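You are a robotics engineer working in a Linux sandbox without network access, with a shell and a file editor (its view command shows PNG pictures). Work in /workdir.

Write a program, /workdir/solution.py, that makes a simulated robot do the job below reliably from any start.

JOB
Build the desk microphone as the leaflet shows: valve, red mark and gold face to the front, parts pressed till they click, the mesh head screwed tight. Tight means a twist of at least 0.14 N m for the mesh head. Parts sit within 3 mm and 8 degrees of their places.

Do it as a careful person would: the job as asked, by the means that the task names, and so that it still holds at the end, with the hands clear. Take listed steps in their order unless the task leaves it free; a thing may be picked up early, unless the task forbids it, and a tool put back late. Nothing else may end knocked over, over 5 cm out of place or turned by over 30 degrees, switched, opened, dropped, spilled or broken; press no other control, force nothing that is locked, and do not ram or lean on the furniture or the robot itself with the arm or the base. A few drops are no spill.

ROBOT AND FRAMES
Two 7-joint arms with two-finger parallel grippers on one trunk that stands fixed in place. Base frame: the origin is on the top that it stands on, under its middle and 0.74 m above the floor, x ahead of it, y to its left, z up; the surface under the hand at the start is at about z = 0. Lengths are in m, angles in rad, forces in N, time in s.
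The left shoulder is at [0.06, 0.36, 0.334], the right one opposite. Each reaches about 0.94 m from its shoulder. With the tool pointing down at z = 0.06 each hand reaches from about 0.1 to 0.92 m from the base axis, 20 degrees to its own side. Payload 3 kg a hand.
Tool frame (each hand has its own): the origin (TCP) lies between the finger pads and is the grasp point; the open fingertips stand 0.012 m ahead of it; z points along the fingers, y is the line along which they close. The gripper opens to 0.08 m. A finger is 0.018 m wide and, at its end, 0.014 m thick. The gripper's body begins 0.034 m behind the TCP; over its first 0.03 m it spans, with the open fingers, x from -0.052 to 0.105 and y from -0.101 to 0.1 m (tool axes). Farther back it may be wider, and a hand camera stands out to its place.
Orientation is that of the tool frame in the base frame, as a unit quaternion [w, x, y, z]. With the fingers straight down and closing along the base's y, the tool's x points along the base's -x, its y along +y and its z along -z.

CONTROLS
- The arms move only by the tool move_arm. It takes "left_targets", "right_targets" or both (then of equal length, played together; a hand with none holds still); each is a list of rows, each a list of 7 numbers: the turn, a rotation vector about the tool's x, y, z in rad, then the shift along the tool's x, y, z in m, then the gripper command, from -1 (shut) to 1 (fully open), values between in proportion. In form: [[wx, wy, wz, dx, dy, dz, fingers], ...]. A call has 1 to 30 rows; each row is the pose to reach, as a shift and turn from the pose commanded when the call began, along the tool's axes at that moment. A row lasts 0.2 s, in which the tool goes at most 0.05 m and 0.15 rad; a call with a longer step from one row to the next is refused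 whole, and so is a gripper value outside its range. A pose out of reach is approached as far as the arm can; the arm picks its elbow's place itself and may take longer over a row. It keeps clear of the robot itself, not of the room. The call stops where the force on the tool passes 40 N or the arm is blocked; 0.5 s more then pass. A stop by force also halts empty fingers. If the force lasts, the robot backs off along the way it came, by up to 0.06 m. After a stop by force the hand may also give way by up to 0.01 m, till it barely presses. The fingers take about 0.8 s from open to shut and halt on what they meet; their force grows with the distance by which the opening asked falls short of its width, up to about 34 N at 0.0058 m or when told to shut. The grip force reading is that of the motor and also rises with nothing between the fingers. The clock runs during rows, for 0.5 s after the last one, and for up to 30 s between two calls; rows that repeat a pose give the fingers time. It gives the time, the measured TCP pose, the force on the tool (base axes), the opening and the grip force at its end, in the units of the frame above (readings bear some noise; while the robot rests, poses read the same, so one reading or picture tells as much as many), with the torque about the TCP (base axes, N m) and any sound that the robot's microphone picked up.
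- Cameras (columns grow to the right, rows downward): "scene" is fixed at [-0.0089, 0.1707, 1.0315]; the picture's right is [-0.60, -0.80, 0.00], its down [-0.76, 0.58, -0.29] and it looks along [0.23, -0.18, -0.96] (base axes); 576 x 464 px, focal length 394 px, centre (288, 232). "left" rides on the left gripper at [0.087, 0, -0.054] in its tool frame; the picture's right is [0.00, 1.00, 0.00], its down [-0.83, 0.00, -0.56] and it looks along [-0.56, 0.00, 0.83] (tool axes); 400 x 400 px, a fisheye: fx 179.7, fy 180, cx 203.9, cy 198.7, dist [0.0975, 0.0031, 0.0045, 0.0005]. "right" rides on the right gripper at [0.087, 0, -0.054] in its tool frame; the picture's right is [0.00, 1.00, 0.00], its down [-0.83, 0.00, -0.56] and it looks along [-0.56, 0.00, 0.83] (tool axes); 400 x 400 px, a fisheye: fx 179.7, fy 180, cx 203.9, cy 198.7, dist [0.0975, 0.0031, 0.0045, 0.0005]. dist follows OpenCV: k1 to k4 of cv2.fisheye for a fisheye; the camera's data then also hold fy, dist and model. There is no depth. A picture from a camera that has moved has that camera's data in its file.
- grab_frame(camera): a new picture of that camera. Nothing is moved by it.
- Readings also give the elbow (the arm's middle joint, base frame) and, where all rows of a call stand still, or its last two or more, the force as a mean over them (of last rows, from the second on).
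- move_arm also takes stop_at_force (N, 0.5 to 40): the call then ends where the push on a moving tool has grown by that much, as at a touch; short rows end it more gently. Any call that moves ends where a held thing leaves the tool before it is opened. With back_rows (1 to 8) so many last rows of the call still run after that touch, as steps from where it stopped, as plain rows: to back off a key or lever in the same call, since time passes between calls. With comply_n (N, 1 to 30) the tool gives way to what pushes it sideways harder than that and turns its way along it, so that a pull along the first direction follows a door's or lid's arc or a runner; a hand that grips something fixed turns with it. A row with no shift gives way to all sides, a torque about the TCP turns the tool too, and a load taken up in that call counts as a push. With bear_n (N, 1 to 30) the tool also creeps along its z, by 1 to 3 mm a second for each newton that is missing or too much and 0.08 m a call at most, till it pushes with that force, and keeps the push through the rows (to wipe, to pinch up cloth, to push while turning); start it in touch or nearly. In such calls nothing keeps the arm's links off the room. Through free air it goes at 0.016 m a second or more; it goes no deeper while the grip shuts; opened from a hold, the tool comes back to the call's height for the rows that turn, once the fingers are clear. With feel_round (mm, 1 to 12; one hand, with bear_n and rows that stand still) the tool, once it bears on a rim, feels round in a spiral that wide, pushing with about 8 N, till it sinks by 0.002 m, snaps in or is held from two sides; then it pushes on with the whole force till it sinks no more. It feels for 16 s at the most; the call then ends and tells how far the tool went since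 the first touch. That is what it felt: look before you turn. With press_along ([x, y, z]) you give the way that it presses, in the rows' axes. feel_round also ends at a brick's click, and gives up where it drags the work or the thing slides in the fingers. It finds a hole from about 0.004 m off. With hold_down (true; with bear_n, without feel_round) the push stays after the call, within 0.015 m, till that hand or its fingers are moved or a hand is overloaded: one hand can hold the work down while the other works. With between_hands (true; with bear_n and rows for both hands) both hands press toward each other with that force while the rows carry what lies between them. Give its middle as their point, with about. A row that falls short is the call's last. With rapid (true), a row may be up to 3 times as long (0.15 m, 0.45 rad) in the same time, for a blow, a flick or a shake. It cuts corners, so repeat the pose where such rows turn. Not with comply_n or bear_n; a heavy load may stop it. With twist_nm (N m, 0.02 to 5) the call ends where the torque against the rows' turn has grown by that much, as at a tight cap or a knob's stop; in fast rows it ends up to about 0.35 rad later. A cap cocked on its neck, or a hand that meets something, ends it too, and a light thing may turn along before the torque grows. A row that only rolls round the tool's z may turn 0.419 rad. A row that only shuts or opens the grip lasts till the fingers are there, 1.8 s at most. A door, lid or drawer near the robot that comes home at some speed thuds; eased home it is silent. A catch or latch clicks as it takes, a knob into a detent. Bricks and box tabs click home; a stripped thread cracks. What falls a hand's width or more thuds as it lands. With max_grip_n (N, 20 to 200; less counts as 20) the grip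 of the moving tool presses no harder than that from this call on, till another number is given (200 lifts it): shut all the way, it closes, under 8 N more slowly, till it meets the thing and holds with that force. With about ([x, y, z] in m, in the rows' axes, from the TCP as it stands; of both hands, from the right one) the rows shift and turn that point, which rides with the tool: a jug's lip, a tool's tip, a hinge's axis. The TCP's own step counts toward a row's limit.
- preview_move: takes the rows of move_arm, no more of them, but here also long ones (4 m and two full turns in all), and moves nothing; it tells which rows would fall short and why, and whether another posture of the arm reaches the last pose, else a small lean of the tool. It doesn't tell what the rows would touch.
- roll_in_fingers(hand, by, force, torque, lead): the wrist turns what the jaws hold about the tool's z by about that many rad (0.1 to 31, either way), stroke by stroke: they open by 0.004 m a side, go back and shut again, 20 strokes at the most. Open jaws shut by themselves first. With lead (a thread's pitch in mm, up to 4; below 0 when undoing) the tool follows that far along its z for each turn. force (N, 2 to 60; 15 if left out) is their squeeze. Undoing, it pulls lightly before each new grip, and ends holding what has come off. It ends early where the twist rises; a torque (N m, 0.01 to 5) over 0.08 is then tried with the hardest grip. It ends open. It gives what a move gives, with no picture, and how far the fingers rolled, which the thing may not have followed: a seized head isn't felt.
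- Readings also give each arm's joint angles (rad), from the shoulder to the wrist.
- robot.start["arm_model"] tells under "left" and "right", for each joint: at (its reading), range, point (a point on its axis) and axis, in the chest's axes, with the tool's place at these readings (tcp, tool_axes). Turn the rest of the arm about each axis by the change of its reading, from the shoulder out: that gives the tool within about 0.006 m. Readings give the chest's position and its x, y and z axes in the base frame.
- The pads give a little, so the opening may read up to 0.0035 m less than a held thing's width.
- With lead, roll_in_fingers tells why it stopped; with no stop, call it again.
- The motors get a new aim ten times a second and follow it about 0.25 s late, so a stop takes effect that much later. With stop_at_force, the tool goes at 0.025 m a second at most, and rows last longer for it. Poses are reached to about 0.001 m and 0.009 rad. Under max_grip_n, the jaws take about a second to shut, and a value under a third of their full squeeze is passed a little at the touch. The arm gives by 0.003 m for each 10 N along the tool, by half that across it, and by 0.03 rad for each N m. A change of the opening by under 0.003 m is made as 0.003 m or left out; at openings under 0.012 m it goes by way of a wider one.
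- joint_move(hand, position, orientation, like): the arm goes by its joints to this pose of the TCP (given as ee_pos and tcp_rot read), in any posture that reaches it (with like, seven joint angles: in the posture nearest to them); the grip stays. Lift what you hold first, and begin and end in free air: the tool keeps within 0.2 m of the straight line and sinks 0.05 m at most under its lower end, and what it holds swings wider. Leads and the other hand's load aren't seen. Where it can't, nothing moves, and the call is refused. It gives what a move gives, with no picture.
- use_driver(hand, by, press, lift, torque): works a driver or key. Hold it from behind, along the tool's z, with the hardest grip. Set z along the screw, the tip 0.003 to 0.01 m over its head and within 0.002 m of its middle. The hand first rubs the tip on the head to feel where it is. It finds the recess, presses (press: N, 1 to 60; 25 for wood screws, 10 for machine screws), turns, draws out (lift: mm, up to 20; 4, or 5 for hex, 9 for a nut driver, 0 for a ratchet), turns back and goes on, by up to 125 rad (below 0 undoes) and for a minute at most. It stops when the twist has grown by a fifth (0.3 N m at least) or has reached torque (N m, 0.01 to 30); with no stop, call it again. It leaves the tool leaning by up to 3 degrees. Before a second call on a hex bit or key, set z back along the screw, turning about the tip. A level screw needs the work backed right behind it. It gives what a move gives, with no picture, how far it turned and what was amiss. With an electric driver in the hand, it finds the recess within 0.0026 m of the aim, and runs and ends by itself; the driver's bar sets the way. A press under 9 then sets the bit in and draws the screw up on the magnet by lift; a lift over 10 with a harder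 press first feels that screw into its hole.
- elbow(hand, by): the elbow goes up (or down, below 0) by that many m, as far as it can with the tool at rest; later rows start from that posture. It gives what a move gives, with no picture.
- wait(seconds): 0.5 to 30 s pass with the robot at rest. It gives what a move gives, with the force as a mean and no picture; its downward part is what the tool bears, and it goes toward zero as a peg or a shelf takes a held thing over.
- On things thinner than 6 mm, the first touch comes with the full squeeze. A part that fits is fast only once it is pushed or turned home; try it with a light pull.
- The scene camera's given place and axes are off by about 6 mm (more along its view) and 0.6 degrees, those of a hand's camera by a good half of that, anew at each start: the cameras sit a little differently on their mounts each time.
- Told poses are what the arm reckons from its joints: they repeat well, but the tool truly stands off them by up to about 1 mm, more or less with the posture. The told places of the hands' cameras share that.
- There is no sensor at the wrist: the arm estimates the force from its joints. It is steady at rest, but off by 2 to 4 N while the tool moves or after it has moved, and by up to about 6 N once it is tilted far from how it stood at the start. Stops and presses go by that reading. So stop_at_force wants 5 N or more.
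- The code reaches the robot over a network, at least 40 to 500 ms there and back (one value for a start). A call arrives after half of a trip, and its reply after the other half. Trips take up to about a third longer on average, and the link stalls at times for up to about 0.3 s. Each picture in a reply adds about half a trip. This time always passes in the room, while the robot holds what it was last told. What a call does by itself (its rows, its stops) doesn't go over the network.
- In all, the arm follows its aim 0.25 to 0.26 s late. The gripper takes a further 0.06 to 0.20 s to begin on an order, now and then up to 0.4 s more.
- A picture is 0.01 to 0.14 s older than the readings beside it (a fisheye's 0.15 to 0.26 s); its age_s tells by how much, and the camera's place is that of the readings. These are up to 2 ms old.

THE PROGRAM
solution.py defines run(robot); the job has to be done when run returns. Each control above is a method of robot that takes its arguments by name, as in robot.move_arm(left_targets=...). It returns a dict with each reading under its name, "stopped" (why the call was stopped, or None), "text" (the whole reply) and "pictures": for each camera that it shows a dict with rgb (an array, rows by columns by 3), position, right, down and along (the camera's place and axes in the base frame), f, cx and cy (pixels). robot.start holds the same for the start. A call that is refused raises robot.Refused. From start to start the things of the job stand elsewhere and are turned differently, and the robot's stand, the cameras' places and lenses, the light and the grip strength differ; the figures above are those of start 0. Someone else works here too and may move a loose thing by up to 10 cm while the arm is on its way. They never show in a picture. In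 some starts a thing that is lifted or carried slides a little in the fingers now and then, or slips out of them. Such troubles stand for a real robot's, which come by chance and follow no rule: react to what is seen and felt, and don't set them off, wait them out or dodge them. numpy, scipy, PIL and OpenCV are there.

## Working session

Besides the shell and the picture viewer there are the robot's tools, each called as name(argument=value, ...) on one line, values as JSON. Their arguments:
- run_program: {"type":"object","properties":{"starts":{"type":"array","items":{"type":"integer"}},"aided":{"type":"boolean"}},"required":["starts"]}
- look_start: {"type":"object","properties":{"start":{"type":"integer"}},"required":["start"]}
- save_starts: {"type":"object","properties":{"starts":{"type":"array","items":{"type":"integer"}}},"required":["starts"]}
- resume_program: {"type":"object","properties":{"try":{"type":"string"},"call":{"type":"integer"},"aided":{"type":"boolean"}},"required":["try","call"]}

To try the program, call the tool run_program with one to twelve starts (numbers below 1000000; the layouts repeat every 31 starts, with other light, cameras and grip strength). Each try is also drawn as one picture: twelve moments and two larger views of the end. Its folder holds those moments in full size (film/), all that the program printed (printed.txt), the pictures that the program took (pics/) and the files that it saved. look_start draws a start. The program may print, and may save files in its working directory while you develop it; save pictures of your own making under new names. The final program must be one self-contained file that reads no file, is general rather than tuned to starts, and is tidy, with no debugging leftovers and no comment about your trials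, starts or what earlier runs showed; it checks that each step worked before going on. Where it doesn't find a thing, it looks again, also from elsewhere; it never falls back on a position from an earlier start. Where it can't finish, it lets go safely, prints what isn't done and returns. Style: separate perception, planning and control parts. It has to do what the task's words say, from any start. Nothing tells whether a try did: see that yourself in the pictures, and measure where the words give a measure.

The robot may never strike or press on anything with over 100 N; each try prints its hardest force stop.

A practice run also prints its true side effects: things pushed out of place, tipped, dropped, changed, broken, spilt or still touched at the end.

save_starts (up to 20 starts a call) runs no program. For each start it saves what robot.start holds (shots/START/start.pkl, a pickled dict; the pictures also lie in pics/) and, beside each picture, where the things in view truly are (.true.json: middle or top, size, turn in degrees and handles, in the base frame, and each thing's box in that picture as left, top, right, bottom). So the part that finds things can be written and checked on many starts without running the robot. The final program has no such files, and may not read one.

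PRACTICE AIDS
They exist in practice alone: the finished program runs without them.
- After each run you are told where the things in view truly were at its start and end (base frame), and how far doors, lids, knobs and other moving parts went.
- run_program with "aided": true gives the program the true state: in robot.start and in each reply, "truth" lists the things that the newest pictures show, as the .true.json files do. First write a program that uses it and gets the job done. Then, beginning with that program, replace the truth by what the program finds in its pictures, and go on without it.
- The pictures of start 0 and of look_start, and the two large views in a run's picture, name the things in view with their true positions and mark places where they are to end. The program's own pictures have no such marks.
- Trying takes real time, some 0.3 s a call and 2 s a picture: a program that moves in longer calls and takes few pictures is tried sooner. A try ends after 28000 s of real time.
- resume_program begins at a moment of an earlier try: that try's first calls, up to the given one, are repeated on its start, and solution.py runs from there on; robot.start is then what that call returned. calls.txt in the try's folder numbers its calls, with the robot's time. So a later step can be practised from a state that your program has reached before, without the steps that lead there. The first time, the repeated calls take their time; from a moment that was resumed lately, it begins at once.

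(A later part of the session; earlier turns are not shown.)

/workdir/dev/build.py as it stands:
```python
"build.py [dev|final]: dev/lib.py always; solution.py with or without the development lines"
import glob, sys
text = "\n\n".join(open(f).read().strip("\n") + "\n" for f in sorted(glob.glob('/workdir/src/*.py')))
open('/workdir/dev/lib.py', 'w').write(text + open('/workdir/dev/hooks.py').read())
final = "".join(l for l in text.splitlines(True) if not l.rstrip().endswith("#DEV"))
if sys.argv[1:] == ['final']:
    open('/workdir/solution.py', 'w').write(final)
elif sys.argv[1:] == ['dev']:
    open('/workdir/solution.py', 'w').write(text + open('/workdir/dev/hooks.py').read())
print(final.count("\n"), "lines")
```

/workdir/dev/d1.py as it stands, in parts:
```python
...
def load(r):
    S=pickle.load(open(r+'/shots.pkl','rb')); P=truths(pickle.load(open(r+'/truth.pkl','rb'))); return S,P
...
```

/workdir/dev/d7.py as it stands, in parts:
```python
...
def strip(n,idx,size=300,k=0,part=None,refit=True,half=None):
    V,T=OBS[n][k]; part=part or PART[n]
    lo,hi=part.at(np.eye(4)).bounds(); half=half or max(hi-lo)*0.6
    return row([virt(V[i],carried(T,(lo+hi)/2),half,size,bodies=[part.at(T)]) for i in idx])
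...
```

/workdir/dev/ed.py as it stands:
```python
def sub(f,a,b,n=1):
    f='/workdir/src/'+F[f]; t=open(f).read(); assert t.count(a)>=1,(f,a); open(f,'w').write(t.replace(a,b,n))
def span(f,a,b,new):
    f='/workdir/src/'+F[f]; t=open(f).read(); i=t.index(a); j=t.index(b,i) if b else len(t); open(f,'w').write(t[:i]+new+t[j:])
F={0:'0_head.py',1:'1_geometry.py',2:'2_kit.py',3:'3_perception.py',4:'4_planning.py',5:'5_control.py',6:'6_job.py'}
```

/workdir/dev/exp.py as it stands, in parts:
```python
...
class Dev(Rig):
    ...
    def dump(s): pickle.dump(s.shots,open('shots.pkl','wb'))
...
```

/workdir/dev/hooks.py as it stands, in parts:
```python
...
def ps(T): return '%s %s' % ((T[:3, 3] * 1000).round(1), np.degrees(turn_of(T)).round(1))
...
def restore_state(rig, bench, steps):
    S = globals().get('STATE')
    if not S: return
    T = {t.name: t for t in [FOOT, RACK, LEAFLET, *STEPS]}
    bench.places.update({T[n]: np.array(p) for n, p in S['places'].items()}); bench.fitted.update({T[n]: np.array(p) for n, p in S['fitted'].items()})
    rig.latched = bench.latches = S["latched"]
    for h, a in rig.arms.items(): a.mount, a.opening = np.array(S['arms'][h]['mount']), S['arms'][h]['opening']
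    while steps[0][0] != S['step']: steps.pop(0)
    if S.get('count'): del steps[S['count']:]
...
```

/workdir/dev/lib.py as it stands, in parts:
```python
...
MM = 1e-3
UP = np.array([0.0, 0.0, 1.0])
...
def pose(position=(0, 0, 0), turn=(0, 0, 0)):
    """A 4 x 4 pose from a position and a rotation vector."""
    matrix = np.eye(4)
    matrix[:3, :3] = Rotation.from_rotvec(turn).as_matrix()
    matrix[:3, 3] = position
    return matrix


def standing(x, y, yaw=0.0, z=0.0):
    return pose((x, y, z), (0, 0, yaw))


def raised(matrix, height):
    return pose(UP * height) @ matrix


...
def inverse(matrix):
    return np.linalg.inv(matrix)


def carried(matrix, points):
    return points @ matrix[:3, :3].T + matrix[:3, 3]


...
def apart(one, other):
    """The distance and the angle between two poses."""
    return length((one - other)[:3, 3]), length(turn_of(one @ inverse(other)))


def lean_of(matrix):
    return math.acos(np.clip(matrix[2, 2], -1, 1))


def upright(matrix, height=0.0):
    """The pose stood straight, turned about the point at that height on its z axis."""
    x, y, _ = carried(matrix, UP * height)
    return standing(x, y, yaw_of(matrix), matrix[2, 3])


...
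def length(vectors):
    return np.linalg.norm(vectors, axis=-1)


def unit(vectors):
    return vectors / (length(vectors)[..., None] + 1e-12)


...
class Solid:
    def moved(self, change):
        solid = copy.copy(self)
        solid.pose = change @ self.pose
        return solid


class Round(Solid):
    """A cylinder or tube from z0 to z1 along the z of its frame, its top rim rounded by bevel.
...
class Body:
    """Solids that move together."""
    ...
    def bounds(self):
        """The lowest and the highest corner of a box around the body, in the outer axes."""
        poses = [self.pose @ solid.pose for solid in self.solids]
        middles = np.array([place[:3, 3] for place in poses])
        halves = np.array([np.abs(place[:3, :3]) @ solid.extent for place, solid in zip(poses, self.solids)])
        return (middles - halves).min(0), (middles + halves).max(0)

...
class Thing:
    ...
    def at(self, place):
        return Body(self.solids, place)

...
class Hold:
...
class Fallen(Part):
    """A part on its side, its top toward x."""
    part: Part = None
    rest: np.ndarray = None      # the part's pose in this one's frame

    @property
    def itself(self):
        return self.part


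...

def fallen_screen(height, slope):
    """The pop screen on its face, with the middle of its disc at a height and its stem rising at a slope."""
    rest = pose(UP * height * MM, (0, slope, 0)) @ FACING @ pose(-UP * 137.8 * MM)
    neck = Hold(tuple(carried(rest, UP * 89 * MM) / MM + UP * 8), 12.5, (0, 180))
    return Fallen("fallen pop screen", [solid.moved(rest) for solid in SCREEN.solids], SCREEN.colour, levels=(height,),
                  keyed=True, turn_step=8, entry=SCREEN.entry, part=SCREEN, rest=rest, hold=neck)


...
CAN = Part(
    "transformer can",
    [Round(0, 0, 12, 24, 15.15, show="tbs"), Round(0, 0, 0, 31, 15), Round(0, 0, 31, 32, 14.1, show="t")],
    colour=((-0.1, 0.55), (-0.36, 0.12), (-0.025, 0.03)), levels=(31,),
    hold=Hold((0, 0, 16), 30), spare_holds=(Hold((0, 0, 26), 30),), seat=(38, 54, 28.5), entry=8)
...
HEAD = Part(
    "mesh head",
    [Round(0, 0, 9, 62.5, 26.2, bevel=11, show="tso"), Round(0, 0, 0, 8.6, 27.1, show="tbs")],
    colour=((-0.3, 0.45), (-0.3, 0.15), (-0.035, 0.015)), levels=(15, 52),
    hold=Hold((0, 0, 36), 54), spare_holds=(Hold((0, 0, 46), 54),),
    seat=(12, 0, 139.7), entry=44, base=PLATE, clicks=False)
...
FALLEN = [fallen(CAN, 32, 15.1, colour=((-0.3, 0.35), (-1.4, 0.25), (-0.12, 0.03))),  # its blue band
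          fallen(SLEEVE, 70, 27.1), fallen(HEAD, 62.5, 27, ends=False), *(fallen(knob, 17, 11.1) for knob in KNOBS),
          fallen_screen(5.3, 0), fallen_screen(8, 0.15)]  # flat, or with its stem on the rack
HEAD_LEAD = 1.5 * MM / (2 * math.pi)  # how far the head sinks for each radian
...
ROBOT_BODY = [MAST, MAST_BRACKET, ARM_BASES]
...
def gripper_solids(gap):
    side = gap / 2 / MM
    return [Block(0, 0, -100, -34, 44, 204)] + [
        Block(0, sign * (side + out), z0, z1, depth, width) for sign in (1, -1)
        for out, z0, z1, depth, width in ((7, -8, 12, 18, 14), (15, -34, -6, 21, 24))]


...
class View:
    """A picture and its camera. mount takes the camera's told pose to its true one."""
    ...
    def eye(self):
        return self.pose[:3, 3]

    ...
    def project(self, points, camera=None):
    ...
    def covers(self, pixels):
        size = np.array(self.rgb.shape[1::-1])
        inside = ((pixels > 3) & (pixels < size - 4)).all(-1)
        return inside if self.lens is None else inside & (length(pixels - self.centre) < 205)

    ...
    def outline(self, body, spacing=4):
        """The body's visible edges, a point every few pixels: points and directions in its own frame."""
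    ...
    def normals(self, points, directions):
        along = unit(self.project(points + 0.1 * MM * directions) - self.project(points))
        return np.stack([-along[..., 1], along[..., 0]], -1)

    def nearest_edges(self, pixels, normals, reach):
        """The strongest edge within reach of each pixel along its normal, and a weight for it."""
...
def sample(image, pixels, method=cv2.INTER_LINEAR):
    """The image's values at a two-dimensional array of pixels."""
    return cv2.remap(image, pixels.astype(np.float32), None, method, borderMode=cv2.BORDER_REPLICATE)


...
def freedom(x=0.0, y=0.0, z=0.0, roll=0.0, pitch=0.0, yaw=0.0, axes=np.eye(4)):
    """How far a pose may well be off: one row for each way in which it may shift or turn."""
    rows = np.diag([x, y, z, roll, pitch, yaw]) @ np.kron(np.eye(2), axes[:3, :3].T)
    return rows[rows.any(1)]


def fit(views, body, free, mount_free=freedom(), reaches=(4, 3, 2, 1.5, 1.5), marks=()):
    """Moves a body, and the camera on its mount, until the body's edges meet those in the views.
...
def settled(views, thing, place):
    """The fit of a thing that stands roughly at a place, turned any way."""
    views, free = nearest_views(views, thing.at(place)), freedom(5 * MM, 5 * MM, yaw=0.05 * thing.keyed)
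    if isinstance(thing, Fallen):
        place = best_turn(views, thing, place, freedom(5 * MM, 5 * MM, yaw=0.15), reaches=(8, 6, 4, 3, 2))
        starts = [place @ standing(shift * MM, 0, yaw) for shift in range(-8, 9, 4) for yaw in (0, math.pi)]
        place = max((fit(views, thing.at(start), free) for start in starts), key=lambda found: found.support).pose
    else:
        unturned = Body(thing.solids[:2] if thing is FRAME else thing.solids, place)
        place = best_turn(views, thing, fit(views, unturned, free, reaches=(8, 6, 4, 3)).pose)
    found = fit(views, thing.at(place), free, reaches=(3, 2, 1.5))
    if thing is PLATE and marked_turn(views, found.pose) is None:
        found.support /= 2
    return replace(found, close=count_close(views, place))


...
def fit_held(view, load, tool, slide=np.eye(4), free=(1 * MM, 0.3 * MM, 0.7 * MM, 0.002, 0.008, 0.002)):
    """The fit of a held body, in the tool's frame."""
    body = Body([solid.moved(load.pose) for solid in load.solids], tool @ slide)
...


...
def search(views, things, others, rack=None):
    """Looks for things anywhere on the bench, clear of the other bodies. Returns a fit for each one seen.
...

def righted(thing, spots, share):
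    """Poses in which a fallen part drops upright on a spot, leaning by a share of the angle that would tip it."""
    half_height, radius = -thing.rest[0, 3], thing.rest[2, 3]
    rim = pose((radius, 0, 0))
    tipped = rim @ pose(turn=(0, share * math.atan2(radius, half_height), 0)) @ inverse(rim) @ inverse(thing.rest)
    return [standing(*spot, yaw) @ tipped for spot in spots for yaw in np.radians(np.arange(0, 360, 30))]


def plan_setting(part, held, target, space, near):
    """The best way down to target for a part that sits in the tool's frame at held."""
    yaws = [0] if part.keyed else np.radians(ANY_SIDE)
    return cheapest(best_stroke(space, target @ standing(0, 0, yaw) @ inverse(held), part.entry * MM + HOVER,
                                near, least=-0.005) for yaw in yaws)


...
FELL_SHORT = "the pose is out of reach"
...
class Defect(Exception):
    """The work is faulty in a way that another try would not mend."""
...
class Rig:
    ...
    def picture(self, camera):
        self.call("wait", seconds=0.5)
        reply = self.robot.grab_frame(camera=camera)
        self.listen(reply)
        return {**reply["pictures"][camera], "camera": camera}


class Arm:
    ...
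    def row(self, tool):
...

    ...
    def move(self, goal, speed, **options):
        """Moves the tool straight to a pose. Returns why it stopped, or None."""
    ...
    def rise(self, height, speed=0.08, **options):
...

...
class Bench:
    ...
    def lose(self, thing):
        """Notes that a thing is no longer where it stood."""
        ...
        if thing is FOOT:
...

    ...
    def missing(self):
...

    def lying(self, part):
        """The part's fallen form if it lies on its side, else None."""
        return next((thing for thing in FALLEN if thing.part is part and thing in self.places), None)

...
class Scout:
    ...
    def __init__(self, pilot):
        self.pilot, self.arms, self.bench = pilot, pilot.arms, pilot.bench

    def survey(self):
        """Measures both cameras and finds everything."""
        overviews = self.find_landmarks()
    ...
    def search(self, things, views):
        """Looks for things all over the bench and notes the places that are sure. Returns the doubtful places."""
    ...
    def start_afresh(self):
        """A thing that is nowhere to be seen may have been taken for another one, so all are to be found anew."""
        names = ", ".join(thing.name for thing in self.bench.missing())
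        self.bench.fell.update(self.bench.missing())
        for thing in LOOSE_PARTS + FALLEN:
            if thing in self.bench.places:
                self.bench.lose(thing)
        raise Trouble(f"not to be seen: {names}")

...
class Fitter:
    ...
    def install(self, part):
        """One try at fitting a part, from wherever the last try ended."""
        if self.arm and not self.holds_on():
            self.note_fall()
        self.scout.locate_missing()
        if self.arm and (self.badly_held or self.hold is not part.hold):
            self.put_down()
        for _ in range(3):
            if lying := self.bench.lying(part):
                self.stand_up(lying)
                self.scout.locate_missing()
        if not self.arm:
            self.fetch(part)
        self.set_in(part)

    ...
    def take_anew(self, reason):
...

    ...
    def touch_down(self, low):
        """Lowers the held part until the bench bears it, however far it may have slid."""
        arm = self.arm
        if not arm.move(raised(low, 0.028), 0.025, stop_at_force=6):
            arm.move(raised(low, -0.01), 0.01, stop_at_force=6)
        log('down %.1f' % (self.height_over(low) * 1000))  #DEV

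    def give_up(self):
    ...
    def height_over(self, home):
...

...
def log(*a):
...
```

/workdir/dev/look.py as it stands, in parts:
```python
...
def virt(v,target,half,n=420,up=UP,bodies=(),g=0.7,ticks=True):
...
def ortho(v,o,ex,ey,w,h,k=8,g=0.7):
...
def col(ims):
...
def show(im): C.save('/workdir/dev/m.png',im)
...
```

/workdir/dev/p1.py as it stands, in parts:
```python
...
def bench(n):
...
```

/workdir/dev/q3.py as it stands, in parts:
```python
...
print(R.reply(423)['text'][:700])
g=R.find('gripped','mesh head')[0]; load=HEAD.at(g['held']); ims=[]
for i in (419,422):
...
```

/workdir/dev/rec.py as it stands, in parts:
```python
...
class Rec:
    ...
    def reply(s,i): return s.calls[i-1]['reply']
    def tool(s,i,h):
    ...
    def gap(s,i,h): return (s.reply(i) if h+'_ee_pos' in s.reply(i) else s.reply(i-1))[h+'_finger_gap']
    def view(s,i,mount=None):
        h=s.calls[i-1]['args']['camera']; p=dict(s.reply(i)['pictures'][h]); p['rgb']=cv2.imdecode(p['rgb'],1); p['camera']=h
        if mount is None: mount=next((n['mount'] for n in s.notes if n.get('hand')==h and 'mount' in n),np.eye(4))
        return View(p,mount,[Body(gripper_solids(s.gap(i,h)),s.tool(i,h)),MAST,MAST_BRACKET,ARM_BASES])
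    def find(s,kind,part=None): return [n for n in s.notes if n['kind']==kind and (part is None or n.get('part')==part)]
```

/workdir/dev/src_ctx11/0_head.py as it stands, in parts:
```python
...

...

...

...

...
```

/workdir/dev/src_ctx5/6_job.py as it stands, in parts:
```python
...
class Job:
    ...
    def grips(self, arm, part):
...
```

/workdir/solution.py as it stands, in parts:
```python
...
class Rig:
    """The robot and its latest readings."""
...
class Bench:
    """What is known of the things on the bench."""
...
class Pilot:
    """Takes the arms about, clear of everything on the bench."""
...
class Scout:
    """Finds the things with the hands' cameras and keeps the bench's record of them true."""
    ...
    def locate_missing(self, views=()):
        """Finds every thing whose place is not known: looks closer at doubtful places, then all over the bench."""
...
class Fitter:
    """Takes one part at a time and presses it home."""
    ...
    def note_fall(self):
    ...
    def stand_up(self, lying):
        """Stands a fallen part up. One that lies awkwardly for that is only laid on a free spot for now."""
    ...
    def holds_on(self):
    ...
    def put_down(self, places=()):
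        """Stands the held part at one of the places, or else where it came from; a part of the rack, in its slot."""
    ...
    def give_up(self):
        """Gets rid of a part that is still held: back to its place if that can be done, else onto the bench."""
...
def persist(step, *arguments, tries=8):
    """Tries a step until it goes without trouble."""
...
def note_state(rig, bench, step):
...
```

View /workdir/dev/m.png

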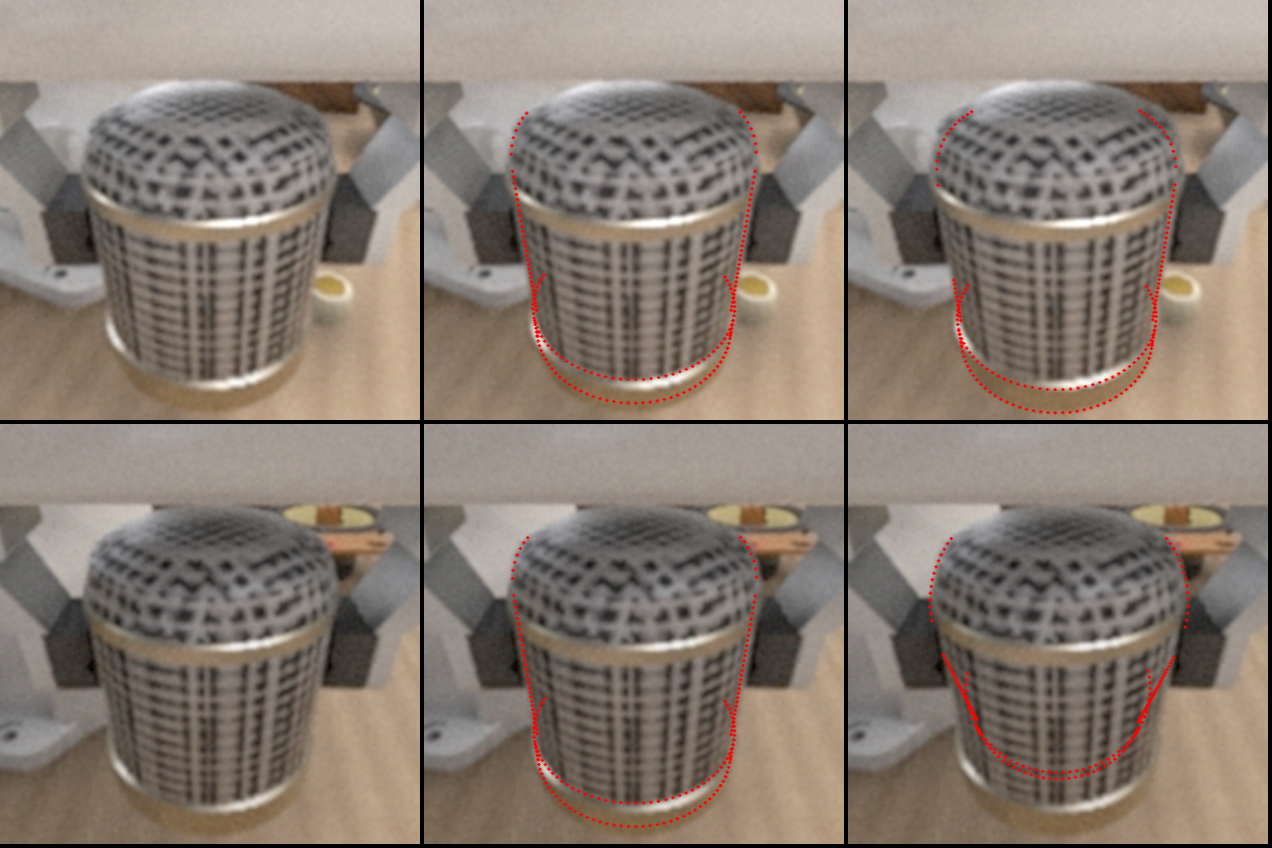

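```bash
cd /workdir/dev && cat > hd.py <<'E'
from rec import *
import glob,os
D=[]
for f in sorted(glob.glob('/workdir/runs/0[4-7]*/rec.pkl')):
    run=f.split('/')[-2]
    try: R=Rec(run)
    except Exception as e: continue
    g=None
    for n in R.notes:
        if n.get('part')!='mesh head' or n['kind'] not in('gripped','load','standing'): continue
        i=n['call']
        if R.calls[i-1]['name']!='grab_frame': continue
        ts=[t for t in R.reply(i).get('truth') or [] if 'mesh' in t['name']]
        if n['kind']=='gripped': g=n['held']; t0=carried(inverse(R.tool(i,n['hand'])),np.array(ts[0]['centre'])) if ts else None
        if not ts: continue
        h=n['hand']; p=dict(R.reply(i)['pictures'][h]); p['camera']=h
        D.append(dict(run=run,call=i,kind=n['kind'],pic=p,mount=n['mount'],gap=R.gap(i,h),tool=R.tool(i,h),gripped=g,t0=t0 if g is not None else None,place=n.get('place'),centre=np.array(ts[0]['centre']),tilt=ts[0].get('tilt') or 0))
pickle.dump(D,open('hd.pkl','wb'))
from collections import Counter
print(Counter(d['kind'] for d in D), len({d['run'] for d in D}))
for d in D:
    if d['kind']=='load' and d['t0'] is not None:
        s=(carried(inverse(d['tool']),d['centre'])-d['t0'])*1000
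        if np.abs(s).max()>2.5 or d['tilt']>3: print(d['run'],d['call'],s.round(1),d['tilt'])
E
time python hd.py
cat > q4.py <<'E'
from rec import *
D=pickle.load(open('hd.pkl','rb'))
def V(d):
    p=dict(d['pic']); p['rgb']=cv2.imdecode(p['rgb'],1); return View(p,d['mount'],[Body(gripper_solids(d['gap']),d['tool']),*ROBOT_BODY])
if __name__=='__main__':
    ims=[]
    for d in [d for d in D if d['kind']=='gripped'][-5:]:
        v=V(d); T=standing(*d['centre'][:2]); f=fit([v],HEAD.at(T),freedom(1*MM,1*MM)); T=f.pose
        e=unit((v.eye-T[:3,3])*(1,1,0)); ims.append(ortho(v,T[:3,3]+e*0.0265,np.cross(UP,e),UP,(-12,12),(-4,66),k=9))
    show(row(ims))
E
python q4.py
```

```text
Counter({'load': 147, 'standing': 117, 'gripped': 56}) 48
060_start110 460 [-15.    0.5  11.1] 29
060_start110 464 [-10.2  -0.1  -1.5] 26
060_start110 473 [-9.8  0.2 -2.2] 25
060_start110 477 [-10.3  -0.1  -1.3] 24
060_start110 486 [-9.3  0.3 -2.8] 22
060_start110 490 [-8.8  0.3 -2.9] 22
060_start110 499 [-8.9  0.3 -2.6] 20
060_start110 503 [-8.6  0.2 -3.4] 20
060_start110 512 [-8.3  0.4 -2.3] 19
060_start110 515 [-8.1  0.2 -2.5] 19
060_start110 524 [-7.8  0.2 -2.8] 17
060_start110 528 [-7.8 -0.  -2.4] 17
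060_start110 536 [-7.9  0.5 -2.1] 17
060_start110 653 [-7.5  0.9 -3. ] 15
060_start110 767 [-6.9  0.2 -2.4] 13
063_start110 583 [-0.8  1.   0.2] 4
063_start120 422 [-0.3 -0.3  0.3] 6
063_start120 426 [0.1 0.5 0.2] 6
real	0m4.215s
user	0m3.238s
sys	0m1.106s
```

View /workdir/dev/m.png

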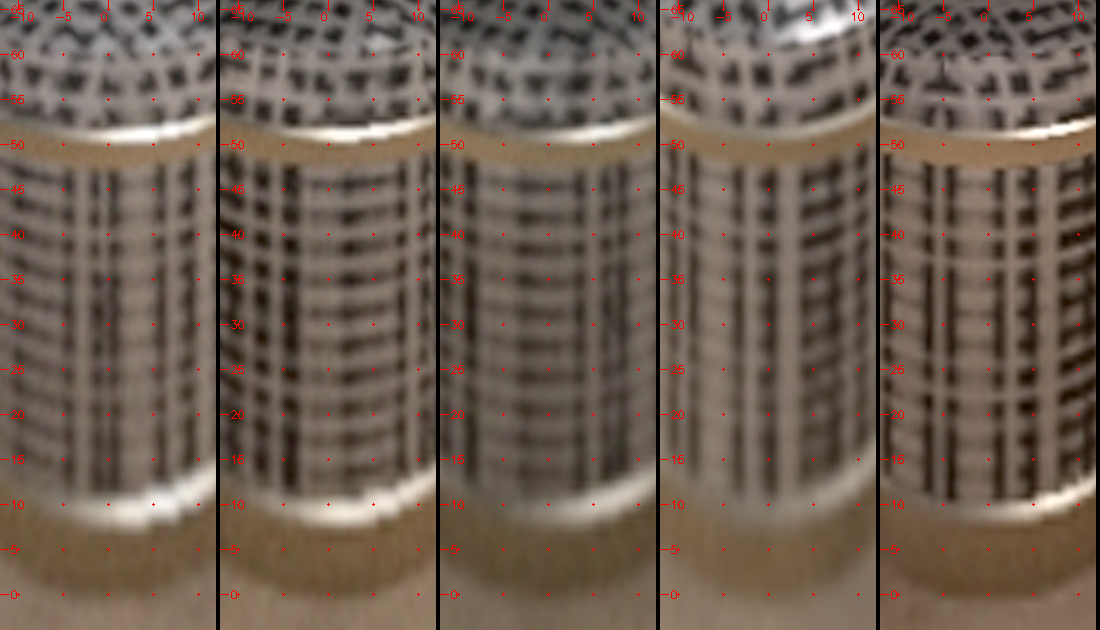

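```bash
cd /workdir/dev && cat > q5.py <<'E'
from q4 import *
import sys
base=list(HEAD.solids)
def clutter(view, body):
    points, directions = view.outline(body)
    points = carried(body.pose, points); normals = view.normals(points, directions @ body.pose[:3,:3].T); pixels = view.project(points)
    w=[view.nearest_edges(pixels + side * 4 * normals, normals, 1.5)[1] for side in (1, -1)]
    return np.minimum(*w).mean()
L=[d for d in D if d['kind']=='load' and d['t0'] is not None]
L=[d for k,d in enumerate(L) if k%3==0 or d['run'] in('060_start110','063_start120','074_start142')]
variant=sys.argv[1]
solids=base+([Round(0,0,47.6,51,26.6,show='tb')] if variant=='band' else [])
out=[]
for d in L:
    v=V(d); tool=d['tool']; load=Body(solids,d['gripped'])
    slides=[pose(turn=(0, swing, 0)) @ pose(-drop * load.pose[:3, 2]) for drop in np.arange(0, 28, 3) * MM for swing in np.radians([0, 6, -6, 12, -12, 19, -19, 26, -26])]
    F=[fit_held(v,load,tool)]+[fit_held(v, load, tool, s, (1 * MM, 0.3 * MM, 1.5 * MM, 0.002, 0.04, 0.002)) for s in slides]
    rows=[]
    for f in F:
        T=tool@f.pose; rows.append((f.support,clutter(v,Body(solids,T)),length(carried(T,UP*0.032)-d['centre'])*1000,abs(math.degrees(lean_of(T))-d['tilt']),*apart(f.pose,F[0].pose)))
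    out.append((d['run'],d['call'],d['tilt'],np.array(rows)))
pickle.dump(out,open(f'hv_{variant}.pkl','wb'))
E
(time python q5.py plain) 2>&1 | grep real & python q5.py band; wait
cat > q6.py <<'E'
import pickle,numpy as np
for var in ('plain','band'):
  O=pickle.load(open(f'hv_{var}.pkl','rb'))
  for k in (0,0.5,1.0):
    marg=[];bad=[];sup=[]
    for run,call,tilt,r in O:
        s=r[:,0]-k*r[:,1]; b=1+s[1:].argmax()
        if tilt<3:
            far=(r[:,4]>0.0025)|(r[:,5]>0.09); marg.append(s[far].max()-s[0]); sup.append(r[0,0])
        else: bad.append('%.0f/%.0f(%.2f)'%(r[b,2],r[b,3],s[b]-s[0]))
    m=np.sort(marg); print(var,k,'support min/med %.2f %.2f'%(min(sup),np.median(sup)),'false margins',m[-5:].round(2),'med %.2f'%np.median(m)); print('    slid err',*bad)
E
python q6.py
```

```text
real	1m11.339s
plain 0 support min/med 0.40 0.76 false margins [0.14 0.18 0.21 0.33 0.38] med -0.06
    slid err 2/6(0.52) 2/2(0.41) 2/2(0.49) 6/1(0.39) 6/3(0.34) 6/3(0.34) 4/3(0.32) 6/2(0.27) 2/2(0.49) 2/2(0.40) 2/3(0.47) 2/2(0.36) 3/2(0.60) 1/1(0.46) 6/14(0.45) 1/4(0.40) 1/0(0.18) 1/1(0.27)
plain 0.5 support min/med 0.40 0.76 false margins [0.02 0.25 0.29 0.39 0.43] med -0.13
    slid err 2/6(0.44) 2/2(0.34) 2/2(0.40) 6/1(0.27) 16/3(0.23) 6/3(0.20) 4/3(0.19) 2/2(0.19) 2/2(0.40) 2/2(0.31) 2/3(0.40) 2/2(0.36) 3/2(0.62) 1/1(0.51) 2/3(0.41) 1/1(0.45) 1/1(0.26) 2/1(0.36)
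plain 1.0 support min/med 0.40 0.76 false margins [0.02 0.31 0.37 0.45 0.48] med -0.14
    slid err 4/13(0.42) 4/9(0.37) 4/9(0.34) 5/10(0.18) 4/9(0.19) 2/4(0.08) 4/7(0.15) 3/3(0.16) 2/2(0.31) 2/2(0.22) 2/3(0.34) 2/2(0.36) 3/2(0.64) 1/1(0.56) 2/3(0.45) 1/1(0.53) 1/1(0.35) 2/1(0.45)
band 0 support min/med 0.45 0.72 false margins [0.18 0.19 0.19 0.2  0.31] med -0.04
    slid err 6/10(0.43) 1/3(0.40) 1/3(0.39) 1/4(0.34) 6/5(0.29) 7/5(0.27) 5/6(0.25) 3/2(0.20) 6/8(0.29) 2/7(0.27) 3/3(0.23) 3/3(0.18) 1/0(0.46) 21/4(0.22) 20/5(0.21) 0/0(0.37) 1/3(0.16) 2/3(0.25)
band 0.5 support min/med 0.45 0.72 false margins [0.1  0.21 0.22 0.24 0.33] med -0.09
    slid err 4/14(0.43) 1/3(0.45) 1/3(0.41) 1/4(0.33) 2/5(0.24) 7/5(0.17) 2/7(0.23) 3/2(0.18) 2/8(0.28) 2/7(0.22) 3/3(0.18) 3/3(0.13) 1/0(0.47) 21/4(0.20) 20/5(0.18) 0/0(0.45) 1/3(0.21) 1/1(0.29)
band 1.0 support min/med 0.45 0.72 false margins [0.09 0.23 0.27 0.31 0.35] med -0.12
    slid err 4/14(0.46) 1/3(0.51) 1/3(0.42) 1/4(0.32) 2/5(0.24) 1/5(0.09) 3/7(0.25) 3/2(0.16) 2/8(0.28) 2/7(0.18) 3/3(0.13) 3/3(0.09) 1/0(0.48) 11/4(0.18) 20/5(0.15) 0/0(0.53) 1/3(0.26) 1/1(0.35)
```

```bash
cd /workdir && python - <<'E'
import glob,re,collections
seen=set(); n=0; grips=collections.Counter()
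for f in sorted(glob.glob('runs/0[5-7]*/log.txt')):
    L=open(f).read().split('\n'); part=''; last=''; run=f.split('/')[1]
    if any('find the parts' in l for l in L[:2]) and len(L)>100: n+=1
    for k,l in enumerate(L):
        if '-----' in l: part=l.split('-----')[1].strip()
        if ' gripped gap' in l: grips[part]+=1; g=l
        if 'TROUBLE' in l and ('slipped out' in l or 'left the tool' in l) and not any('FAKE' in x for x in L[max(0,k-4):k]):
            nxt=[x for x in L[k:k+12] if ' search ' in x]
            print(run,part[8:],'|',' '.join(l.split()[:2]),'grip at',' '.join(g.split()[:2]),g.split()[5],'|',l.split('TROUBLE')[1][-28:],'|',re.sub(r'\s+',' ',nxt[-1])[6:60] if nxt else '')
print(n,dict(grips))
E
```

```text
060_start118 transformer can | 137 187 grip at 133 183 40.50 | n slipped out of the fingers | search transformer can [431.7 -88.2 0. ] [0. 0. 0.] 0.
063_start110 body sleeve | 325 401 grip at 321 397 32.60 | e slipped out of the fingers | search body sleeve [135.8 213.9 0. ] [0. 0. 0.] 0.61 0
063_start110 head plate | 454 588 grip at 450 584 31.60 | e slipped out of the fingers | search head plate [326.2 193.8 0. ] [ 0. 0. 22.2] 0.49
063_start118 body sleeve | 425 517 grip at 418 509 40.40 | pose is now the measured one | search body sleeve [283.5 191.8 0. ] [0. 0. 0.] 0.26 0
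063_start128 head plate | 359 495 grip at 355 490 26.20 | e slipped out of the fingers | search head plate [ 214.7 -258.8 0. ] [ 0. 0. 17.2] 0.
065_start118 damper ring | 73 111 grip at 69 107 41.10 | g slipped out of the fingers | search damper ring [ 95.6 -61.9 0. ] [0. 0. 0.] 0.94 0
065_start118 transformer can | 167 213 grip at 163 210 40.50 | n slipped out of the fingers | search transformer can [433.8 -92.1 0. ] [0. 0. 0.] 0.
065_start134 transformer can | 142 214 grip at 138 211 39.30 | n slipped out of the fingers | search transformer can [ 66.2 270.2 0. ] [ 0. 0. -0.] 
066_start122 mesh head | 388 0 grip at 382 544 45.00 | d slipped out of the fingers | search fallen mesh head [434.1 129.9 0. ] [ 0. 0. 163.
066_start124 pop screen | 770 927 grip at 766 924 25.00 | n slipped out of the fingers | search pop screen [364. 213.3 0. ] [ 0. 0. -4.4] 0.10 
066_start125 transformer can | 108 161 grip at 104 158 35.90 | n slipped out of the fingers | search fallen transformer can [372.9 100. 0. ] [ 0. 0.
066_start126 head plate | 308 472 grip at 305 468 43.10 | e slipped out of the fingers | search head plate [ 249.9 -346.8 0. ] [ 0. 0. -24.1] 0
070_start124 pop screen | 21 929 grip at 17 926 24.90 | n slipped out of the fingers | search fallen pop screen [ 179.9 -422.5 0. ] [ -0. -0.
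074_start137 mesh head | 428 621 grip at 421 612 37.40 | the held thing left the tool | search fallen mesh head [365.6 205. 0. ] [ 0. 0. -33.9
074_start139 mesh head | 432 525 grip at 424 516 26.80 | the held thing left the tool | search mesh head [281.7 296. 0. ] [0. 0. 0.1] 0.61 0.5
074_start140 head plate | 363 539 grip at 359 534 33.10 | e slipped out of the fingers | search head plate [ 216.5 -286.4 0. ] [ 0. 0. 16.3] 0.
074_start141 pop screen | 830 1310 grip at 826 1305 37.10 | n slipped out of the fingers | search fallen pop screen [ 486.9 -487.4 0. ] [ 0. 0. -
55 {'fit the damper ring': 64, 'fit the transformer can': 74, 'fit the frame': 62, 'fit the green board': 51, 'fit the glass valve': 50, 'fit the body sleeve': 63, 'fit the head plate': 60, 'fit the gold capsule': 44, 'fit the mesh head': 53, 'fit the left knob': 47, 'fit the right knob': 43, 'fit the pop screen': 55, '': 29}
```

```bash
cd /workdir/dev && cat > q7.py <<'E'
from rec import *
import glob
ims=[]
for f in sorted(glob.glob('/workdir/runs/06[4-6]*/rec.pkl')):
    run=f.split('/')[-2]; R=Rec(run); got=0
    for i,c in enumerate(R.calls,1):
        if c['name']!='grab_frame' or 'reply' not in c: continue
        ts=[t for t in c['reply'].get('truth') or [] if t['name'].endswith('can') and (t.get('tilt') or 0)>60 and t['centre'][2]<0.02]
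        if ts and got<4 and len(ims)<14:
            v=R.view(i); p=np.array(ts[0]['centre'])
            if length(v.eye-p)<0.26 and v.covers(v.project(p[None]))[0] and length(v.project(p)-v.centre)<120: ims.append(virt(v,p,0.03,170)); got+=1; print(run,i,ts[0]['tilt'],end='; ')
ims+= [np.zeros_like(ims[0])]*(14-len(ims))
r3=[]
for run,p in (('074_start137',(0.359,0.209,0.0625)),('074_start142',(0.146,0.086,0.0625))):
    R=Rec(run); got=0; p=np.array(p)
    for i,c in enumerate(R.calls,1):
        if i>428 and c['name']=='grab_frame' and got<4:
            v=R.view(i)
            if length(v.eye-p)<0.3 and length(v.project(p)-v.centre)<130:
                got+=1; r3.append(virt(v,p-UP*0.025,0.05,150)); P=p+np.array([(x,y,0) for x in(-.012,0,.012) for y in(-.012,0,.012)]); print('\n',run,i,sample(v.colours,v.project(P)[None])[0].mean(0).round(2),sample(v.colours,v.project(P)[None])[0].std(0).round(2),end='')
show(col([row(ims[:7]),row(ims[7:]),row(r3)]))
E
python q7.py
```

```text
065_start131 143 90; 065_start131 175 90; 065_start131 181 90; 065_start131 184 90; 065_start132 165 90; 065_start132 185 90; 065_start132 208 90; 065_start132 212 90; 065_start133 129 90; 065_start133 141 90; 065_start133 160 90; 065_start133 164 90; 065_start134 146 90; 065_start134 149 90; 
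 074_start137 432 [-1.98 -0.24 -0.02] [0.57 0.18 0.03]
 074_start137 444 [-2.13 -0.3  -0.02] [0.55 0.28 0.03]
 074_start137 472 [-2.34 -0.3  -0.01] [0.51 0.24 0.04]
 074_start137 478 [-2.12 -0.31 -0.03] [0.58 0.23 0.04]
 074_start142 435 [-2.09 -0.38 -0.05] [0.53 0.24 0.05]
 074_start142 445 [-1.97 -0.23 -0.01] [0.62 0.36 0.06]
 074_start142 459 [-1.77 -0.32 -0.02] [0.48 0.19 0.05]
 074_start142 462 [-2.33 -0.18 -0.07] [0.6  0.22 0.07]
```

View /workdir/dev/m.png

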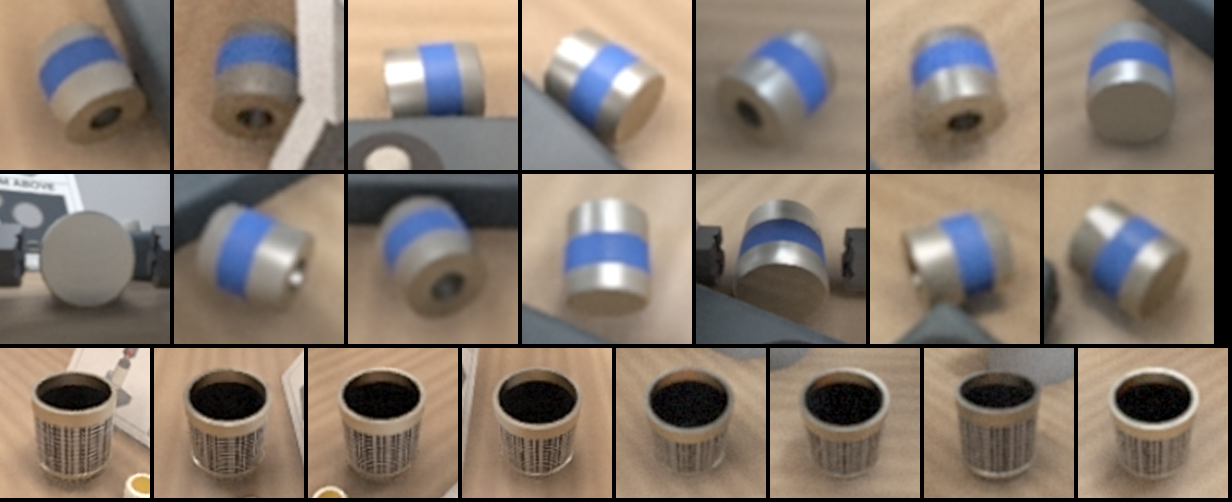

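```bash
cd /workdir/dev && cat > e2.py <<'E'
from ed import *
sub(2,'''    """A part on its side, its top toward x."""''','''    """A part as it has landed after a fall: on its side with its top toward x, or upside down."""''')
sub(2,'''def fallen_screen(height''','''def upturned(part, height, hole, colour=None):
    """A round part that stands on its top, so that the hole in its underside shows."""
    rest = pose(UP * height * MM, (0, math.pi, 0))
    solids = [solid.moved(rest) for solid in part.solids] + [Round(0, 0, height - 1, height, hole + 1, hole, show="h")]
    return Fallen(f"upturned {part.name}", solids, colour or part.colour, levels=(height,), entry=part.entry,
                  part=part, rest=rest, hold=Hold((0, 0, max(height - 18, 18)), part.hold.width))


def fallen_screen(height''')
sub(2,'''          fallen_screen(5.3, 0),''','''          upturned(CAN, 32, 6), upturned(HEAD, 62.5, 23.5, colour=((-2.1, 0.6), (-0.28, 0.3), (-0.03, 0.06))),
          fallen_screen(5.3, 0),''')
sub(3,'''    if isinstance(thing, Fallen):
        place = best_turn''','''    if isinstance(thing, Fallen) and thing.keyed:
        place = best_turn''')
span(4,'def righted(','def plan_setting','''def righted(thing, spots, share):
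    """Poses in which a fallen part stands on a spot, a quarter turn nearer to upright.

    The turn stops short by a share of the angle at which the part would tip back.
    """
    low, high = thing.at(np.eye(4)).bounds()
    short = share * math.atan2(high[2] - low[2], high[0] - low[0])
    turned = pose(turn=(0, short - math.pi / 2, 0)) @ pose(-UP * high[2] / 2)
    tipped = raised(turned, -thing.at(turned).bounds()[0][2])
    return [standing(*spot, yaw) @ tipped for spot in spots for yaw in np.radians(np.arange(0, 360, 30))]


''')
sub(6,'''        for _ in range(3):
            if lying := self.bench.lying(part):''','''        for _ in range(4):
            if lying := self.bench.lying(part):''')
sub(6,'''"""The part's fallen form if it lies on its side, else None."""''','''"""The part's fallen form if it does not stand upright, else None."""''')
sub(6,'''        if not arm.move(raised(low, 0.028), 0.025, stop_at_force=6):
            arm.move(raised(low, -0.01), 0.01, stop_at_force=6)
        log('down %.1f' % (self.height_over(low) * 1000))  #DEV
''','''        stopped = arm.move(raised(low, 0.028), 0.025, stop_at_force=6)
        if stopped in (None, FELL_SHORT):
            stopped = arm.rise(low[2, 3] - 0.01 - arm.aim[2, 3], 0.01, stop_at_force=6)
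        log('down %.1f' % (self.height_over(low) * 1000))  #DEV
        if self.height_over(low) > (0.005 if stopped == FELL_SHORT else 0.035):
            arm.barred.append(low)
            arm.rise(0.02)
            self.take_anew("does not get down to the bench")
''')
sub(6,'''        self.pilot, self.arms, self.bench = pilot, pilot.arms, pilot.bench

    def survey''','''        self.pilot, self.arms, self.bench = pilot, pilot.arms, pilot.bench
        self.fruitless = Counter()  # searches of the whole bench that did not turn up a thing

    def survey''')
sub(6,'''        names = ", ".join(thing.name for thing in self.bench.missing())
        self.bench.fell.update(self.bench.missing())
''','''        names = ", ".join(thing.name for thing in self.bench.missing())
        self.bench.fell.update(self.bench.missing())
        self.fruitless[names] += 1
        if self.fruitless[names] > 2:
            raise Defect(f"nowhere to be found: {names}")
''')
E
python e2.py && cd .. && python - <<'E'
t=open('/workdir/dev/hooks.py').read()
t=t.replace("    while steps[0][0] != S['step']","    for n in globals().get('FELL', ()): bench.lose(T[n]); bench.fell.add(T[n])\n    while steps[0][0] != S['step']")
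open('/workdir/dev/hooks.py','w').write(t)
E
python dev/build.py && cd dev && cat > q8.py <<'E'
from rec import *
import time
UH=[t for t in FALLEN if t.name=='upturned mesh head'][0]; UC=[t for t in FALLEN if t.name=='upturned transformer can'][0]; LH=[t for t in FALLEN if t.name=='fallen mesh head'][0]
ims=[]
for run,p in (('074_start137',(0.359,0.209,0.0625)),('074_start142',(0.146,0.086,0.0625))):
    R=Rec(run); p=np.array(p); V=[]
    for i,c in enumerate(R.calls,1):
        if i>428 and c['name']=='grab_frame' and len(V)<4:
            v=R.view(i)
            if v.covers(v.project(p[None]))[0]:
                V.append(v); t=time.time(); F=search(V,[HEAD,LH,UH],ROBOT_BODY)
                for th,f in F.items(): print(run,i,th.name,ps(f.pose),'%.2f %.2f'%(f.support,f.colour),f.close,'%.0f'%(length(v.eye-p)*1000))
                ims.append(virt(v,p-UP*0.025,0.05,300,bodies=[th.at(f.pose)]))
show(col([row(ims[:4]),row(ims[4:])]))
# upright cans: does the upturned form ever win?
import glob
for f in sorted(glob.glob('/workdir/runs/074*/rec.pkl')):
    R=Rec(f.split('/')[-2]); n=R.find('standing','transformer can')[-2]; v=R.view(n['call'],n['mount']); a,b=settled([v],CAN,n['place']),settled([v],UC,n['place']); print('%.2f/%.2f'%(a.support,b.support),end=' ')
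E
python q8.py
```

```text
2417 lines
074_start137 432 upturned mesh head [358.25 209.28   0.  ] [0.   0.   0.04] 0.68 0.51 1 223
074_start137 444 upturned mesh head [358.29 209.32   0.  ] [0.   0.   0.06] 0.71 0.51 2 189
074_start137 452 upturned mesh head [358.3  209.32   0.  ] [0.   0.   0.06] 0.70 0.51 2 425
074_start137 456 upturned mesh head [358.28 209.32   0.  ] [0.   0.   0.07] 0.70 0.51 2 558
074_start142 429 upturned mesh head [145.33  80.21   0.  ] [ 0.    0.   -0.01] 0.34 0.53 1 110
074_start142 432 fallen mesh head [461.72 212.66   0.  ] [  -0.     -0.   -161.07] 0.46 0.40 0 112
074_start142 435 fallen mesh head [461.72 212.66   0.  ] [  -0.     -0.   -161.07] 0.46 0.40 0 165
074_start142 445 fallen mesh head [461.72 212.66   0.  ] [  -0.     -0.   -161.07] 0.46 0.40 0 174
0.83/0.57 0.75/0.50 0.83/0.60 0.83/0.54 0.86/0.40 0.83/0.43 0.49/0.58 0.83/0.58 0.68/0.49 0.72/0.47 
```

View /workdir/dev/m.png

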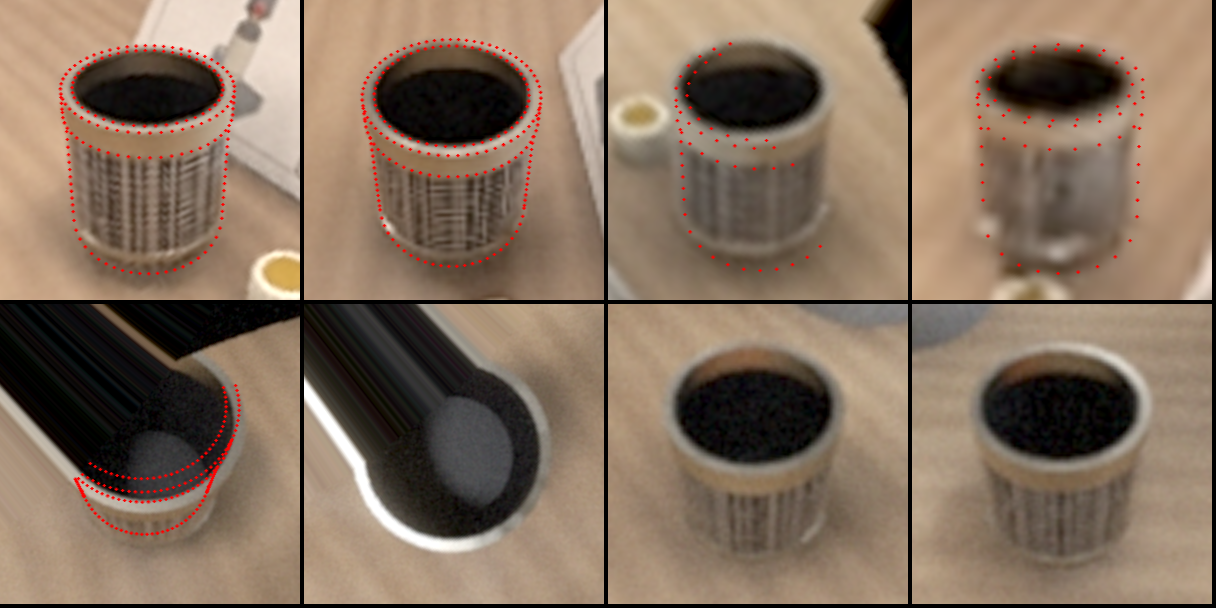

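```bash
cd /workdir && cat > dev/t_up.py <<'E'

def _run(robot):
    rig = Rig(robot); pilot = Pilot(rig, Bench()); scout = Scout(pilot); fitter = Fitter(scout); bench = pilot.bench
    persist(scout.survey); note_state(rig, bench, 'upturning')
    def tilt(part): return str([(t['centre'], t.get('tilt')) for t in rig.readings.get('truth') or () if t['name'].endswith(part.name[-8:])])
    for part in (CAN, HEAD):
        up = [t for t in FALLEN if t.name == 'upturned ' + part.name][0]
        try:
            log('----- upturn', part.name)
            bench.fell.add(part); bench.places[up] = bench.places.pop(part)
            keep = scout.see_standing, scout.see_load
            scout.see_standing = lambda arm, p: bench.places[p]; scout.see_load = lambda *a, **k: True
            fitter.stand_up(up); scout.see_standing, scout.see_load = keep
            persist(scout.locate_missing); lying = bench.lying(part); log('FAKE lying', lying and lying.name, tilt(part))
            bench.places[lying] = bench.places[lying] @ standing(0, 0, math.pi)
            scout.see_standing = lambda arm, p: bench.places[p]; scout.see_load = lambda *a, **k: True
            for _ in range(1): fitter.stand_up(lying)
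            scout.see_standing, scout.see_load = keep
            log('----- recover', part.name)
            def recover():
                if fitter.arm and not fitter.holds_on(): fitter.note_fall()
                scout.locate_missing()
                if fitter.arm: fitter.put_down()
                for _ in range(4):
                    log('FAKE is', [t.name for t in bench.places if t.itself is part], tilt(part))
                    if not (lying := bench.lying(part)): break
                    fitter.stand_up(lying); scout.locate_missing()
            persist(recover, tries=4)
        except (Trouble, Defect, KeyError) as t:
            scout.see_standing, scout.see_load = keep
            log('GAVE UP', repr(t)); fitter.give_up(); bench.fitted[part] = pose((0, 0, -1))
            for t in list(bench.places):
                if t.itself is part: del bench.places[t]
E
python dev/build.py dev && cat dev/t_up.py >> solution.py
```

```text
2417 lines
```

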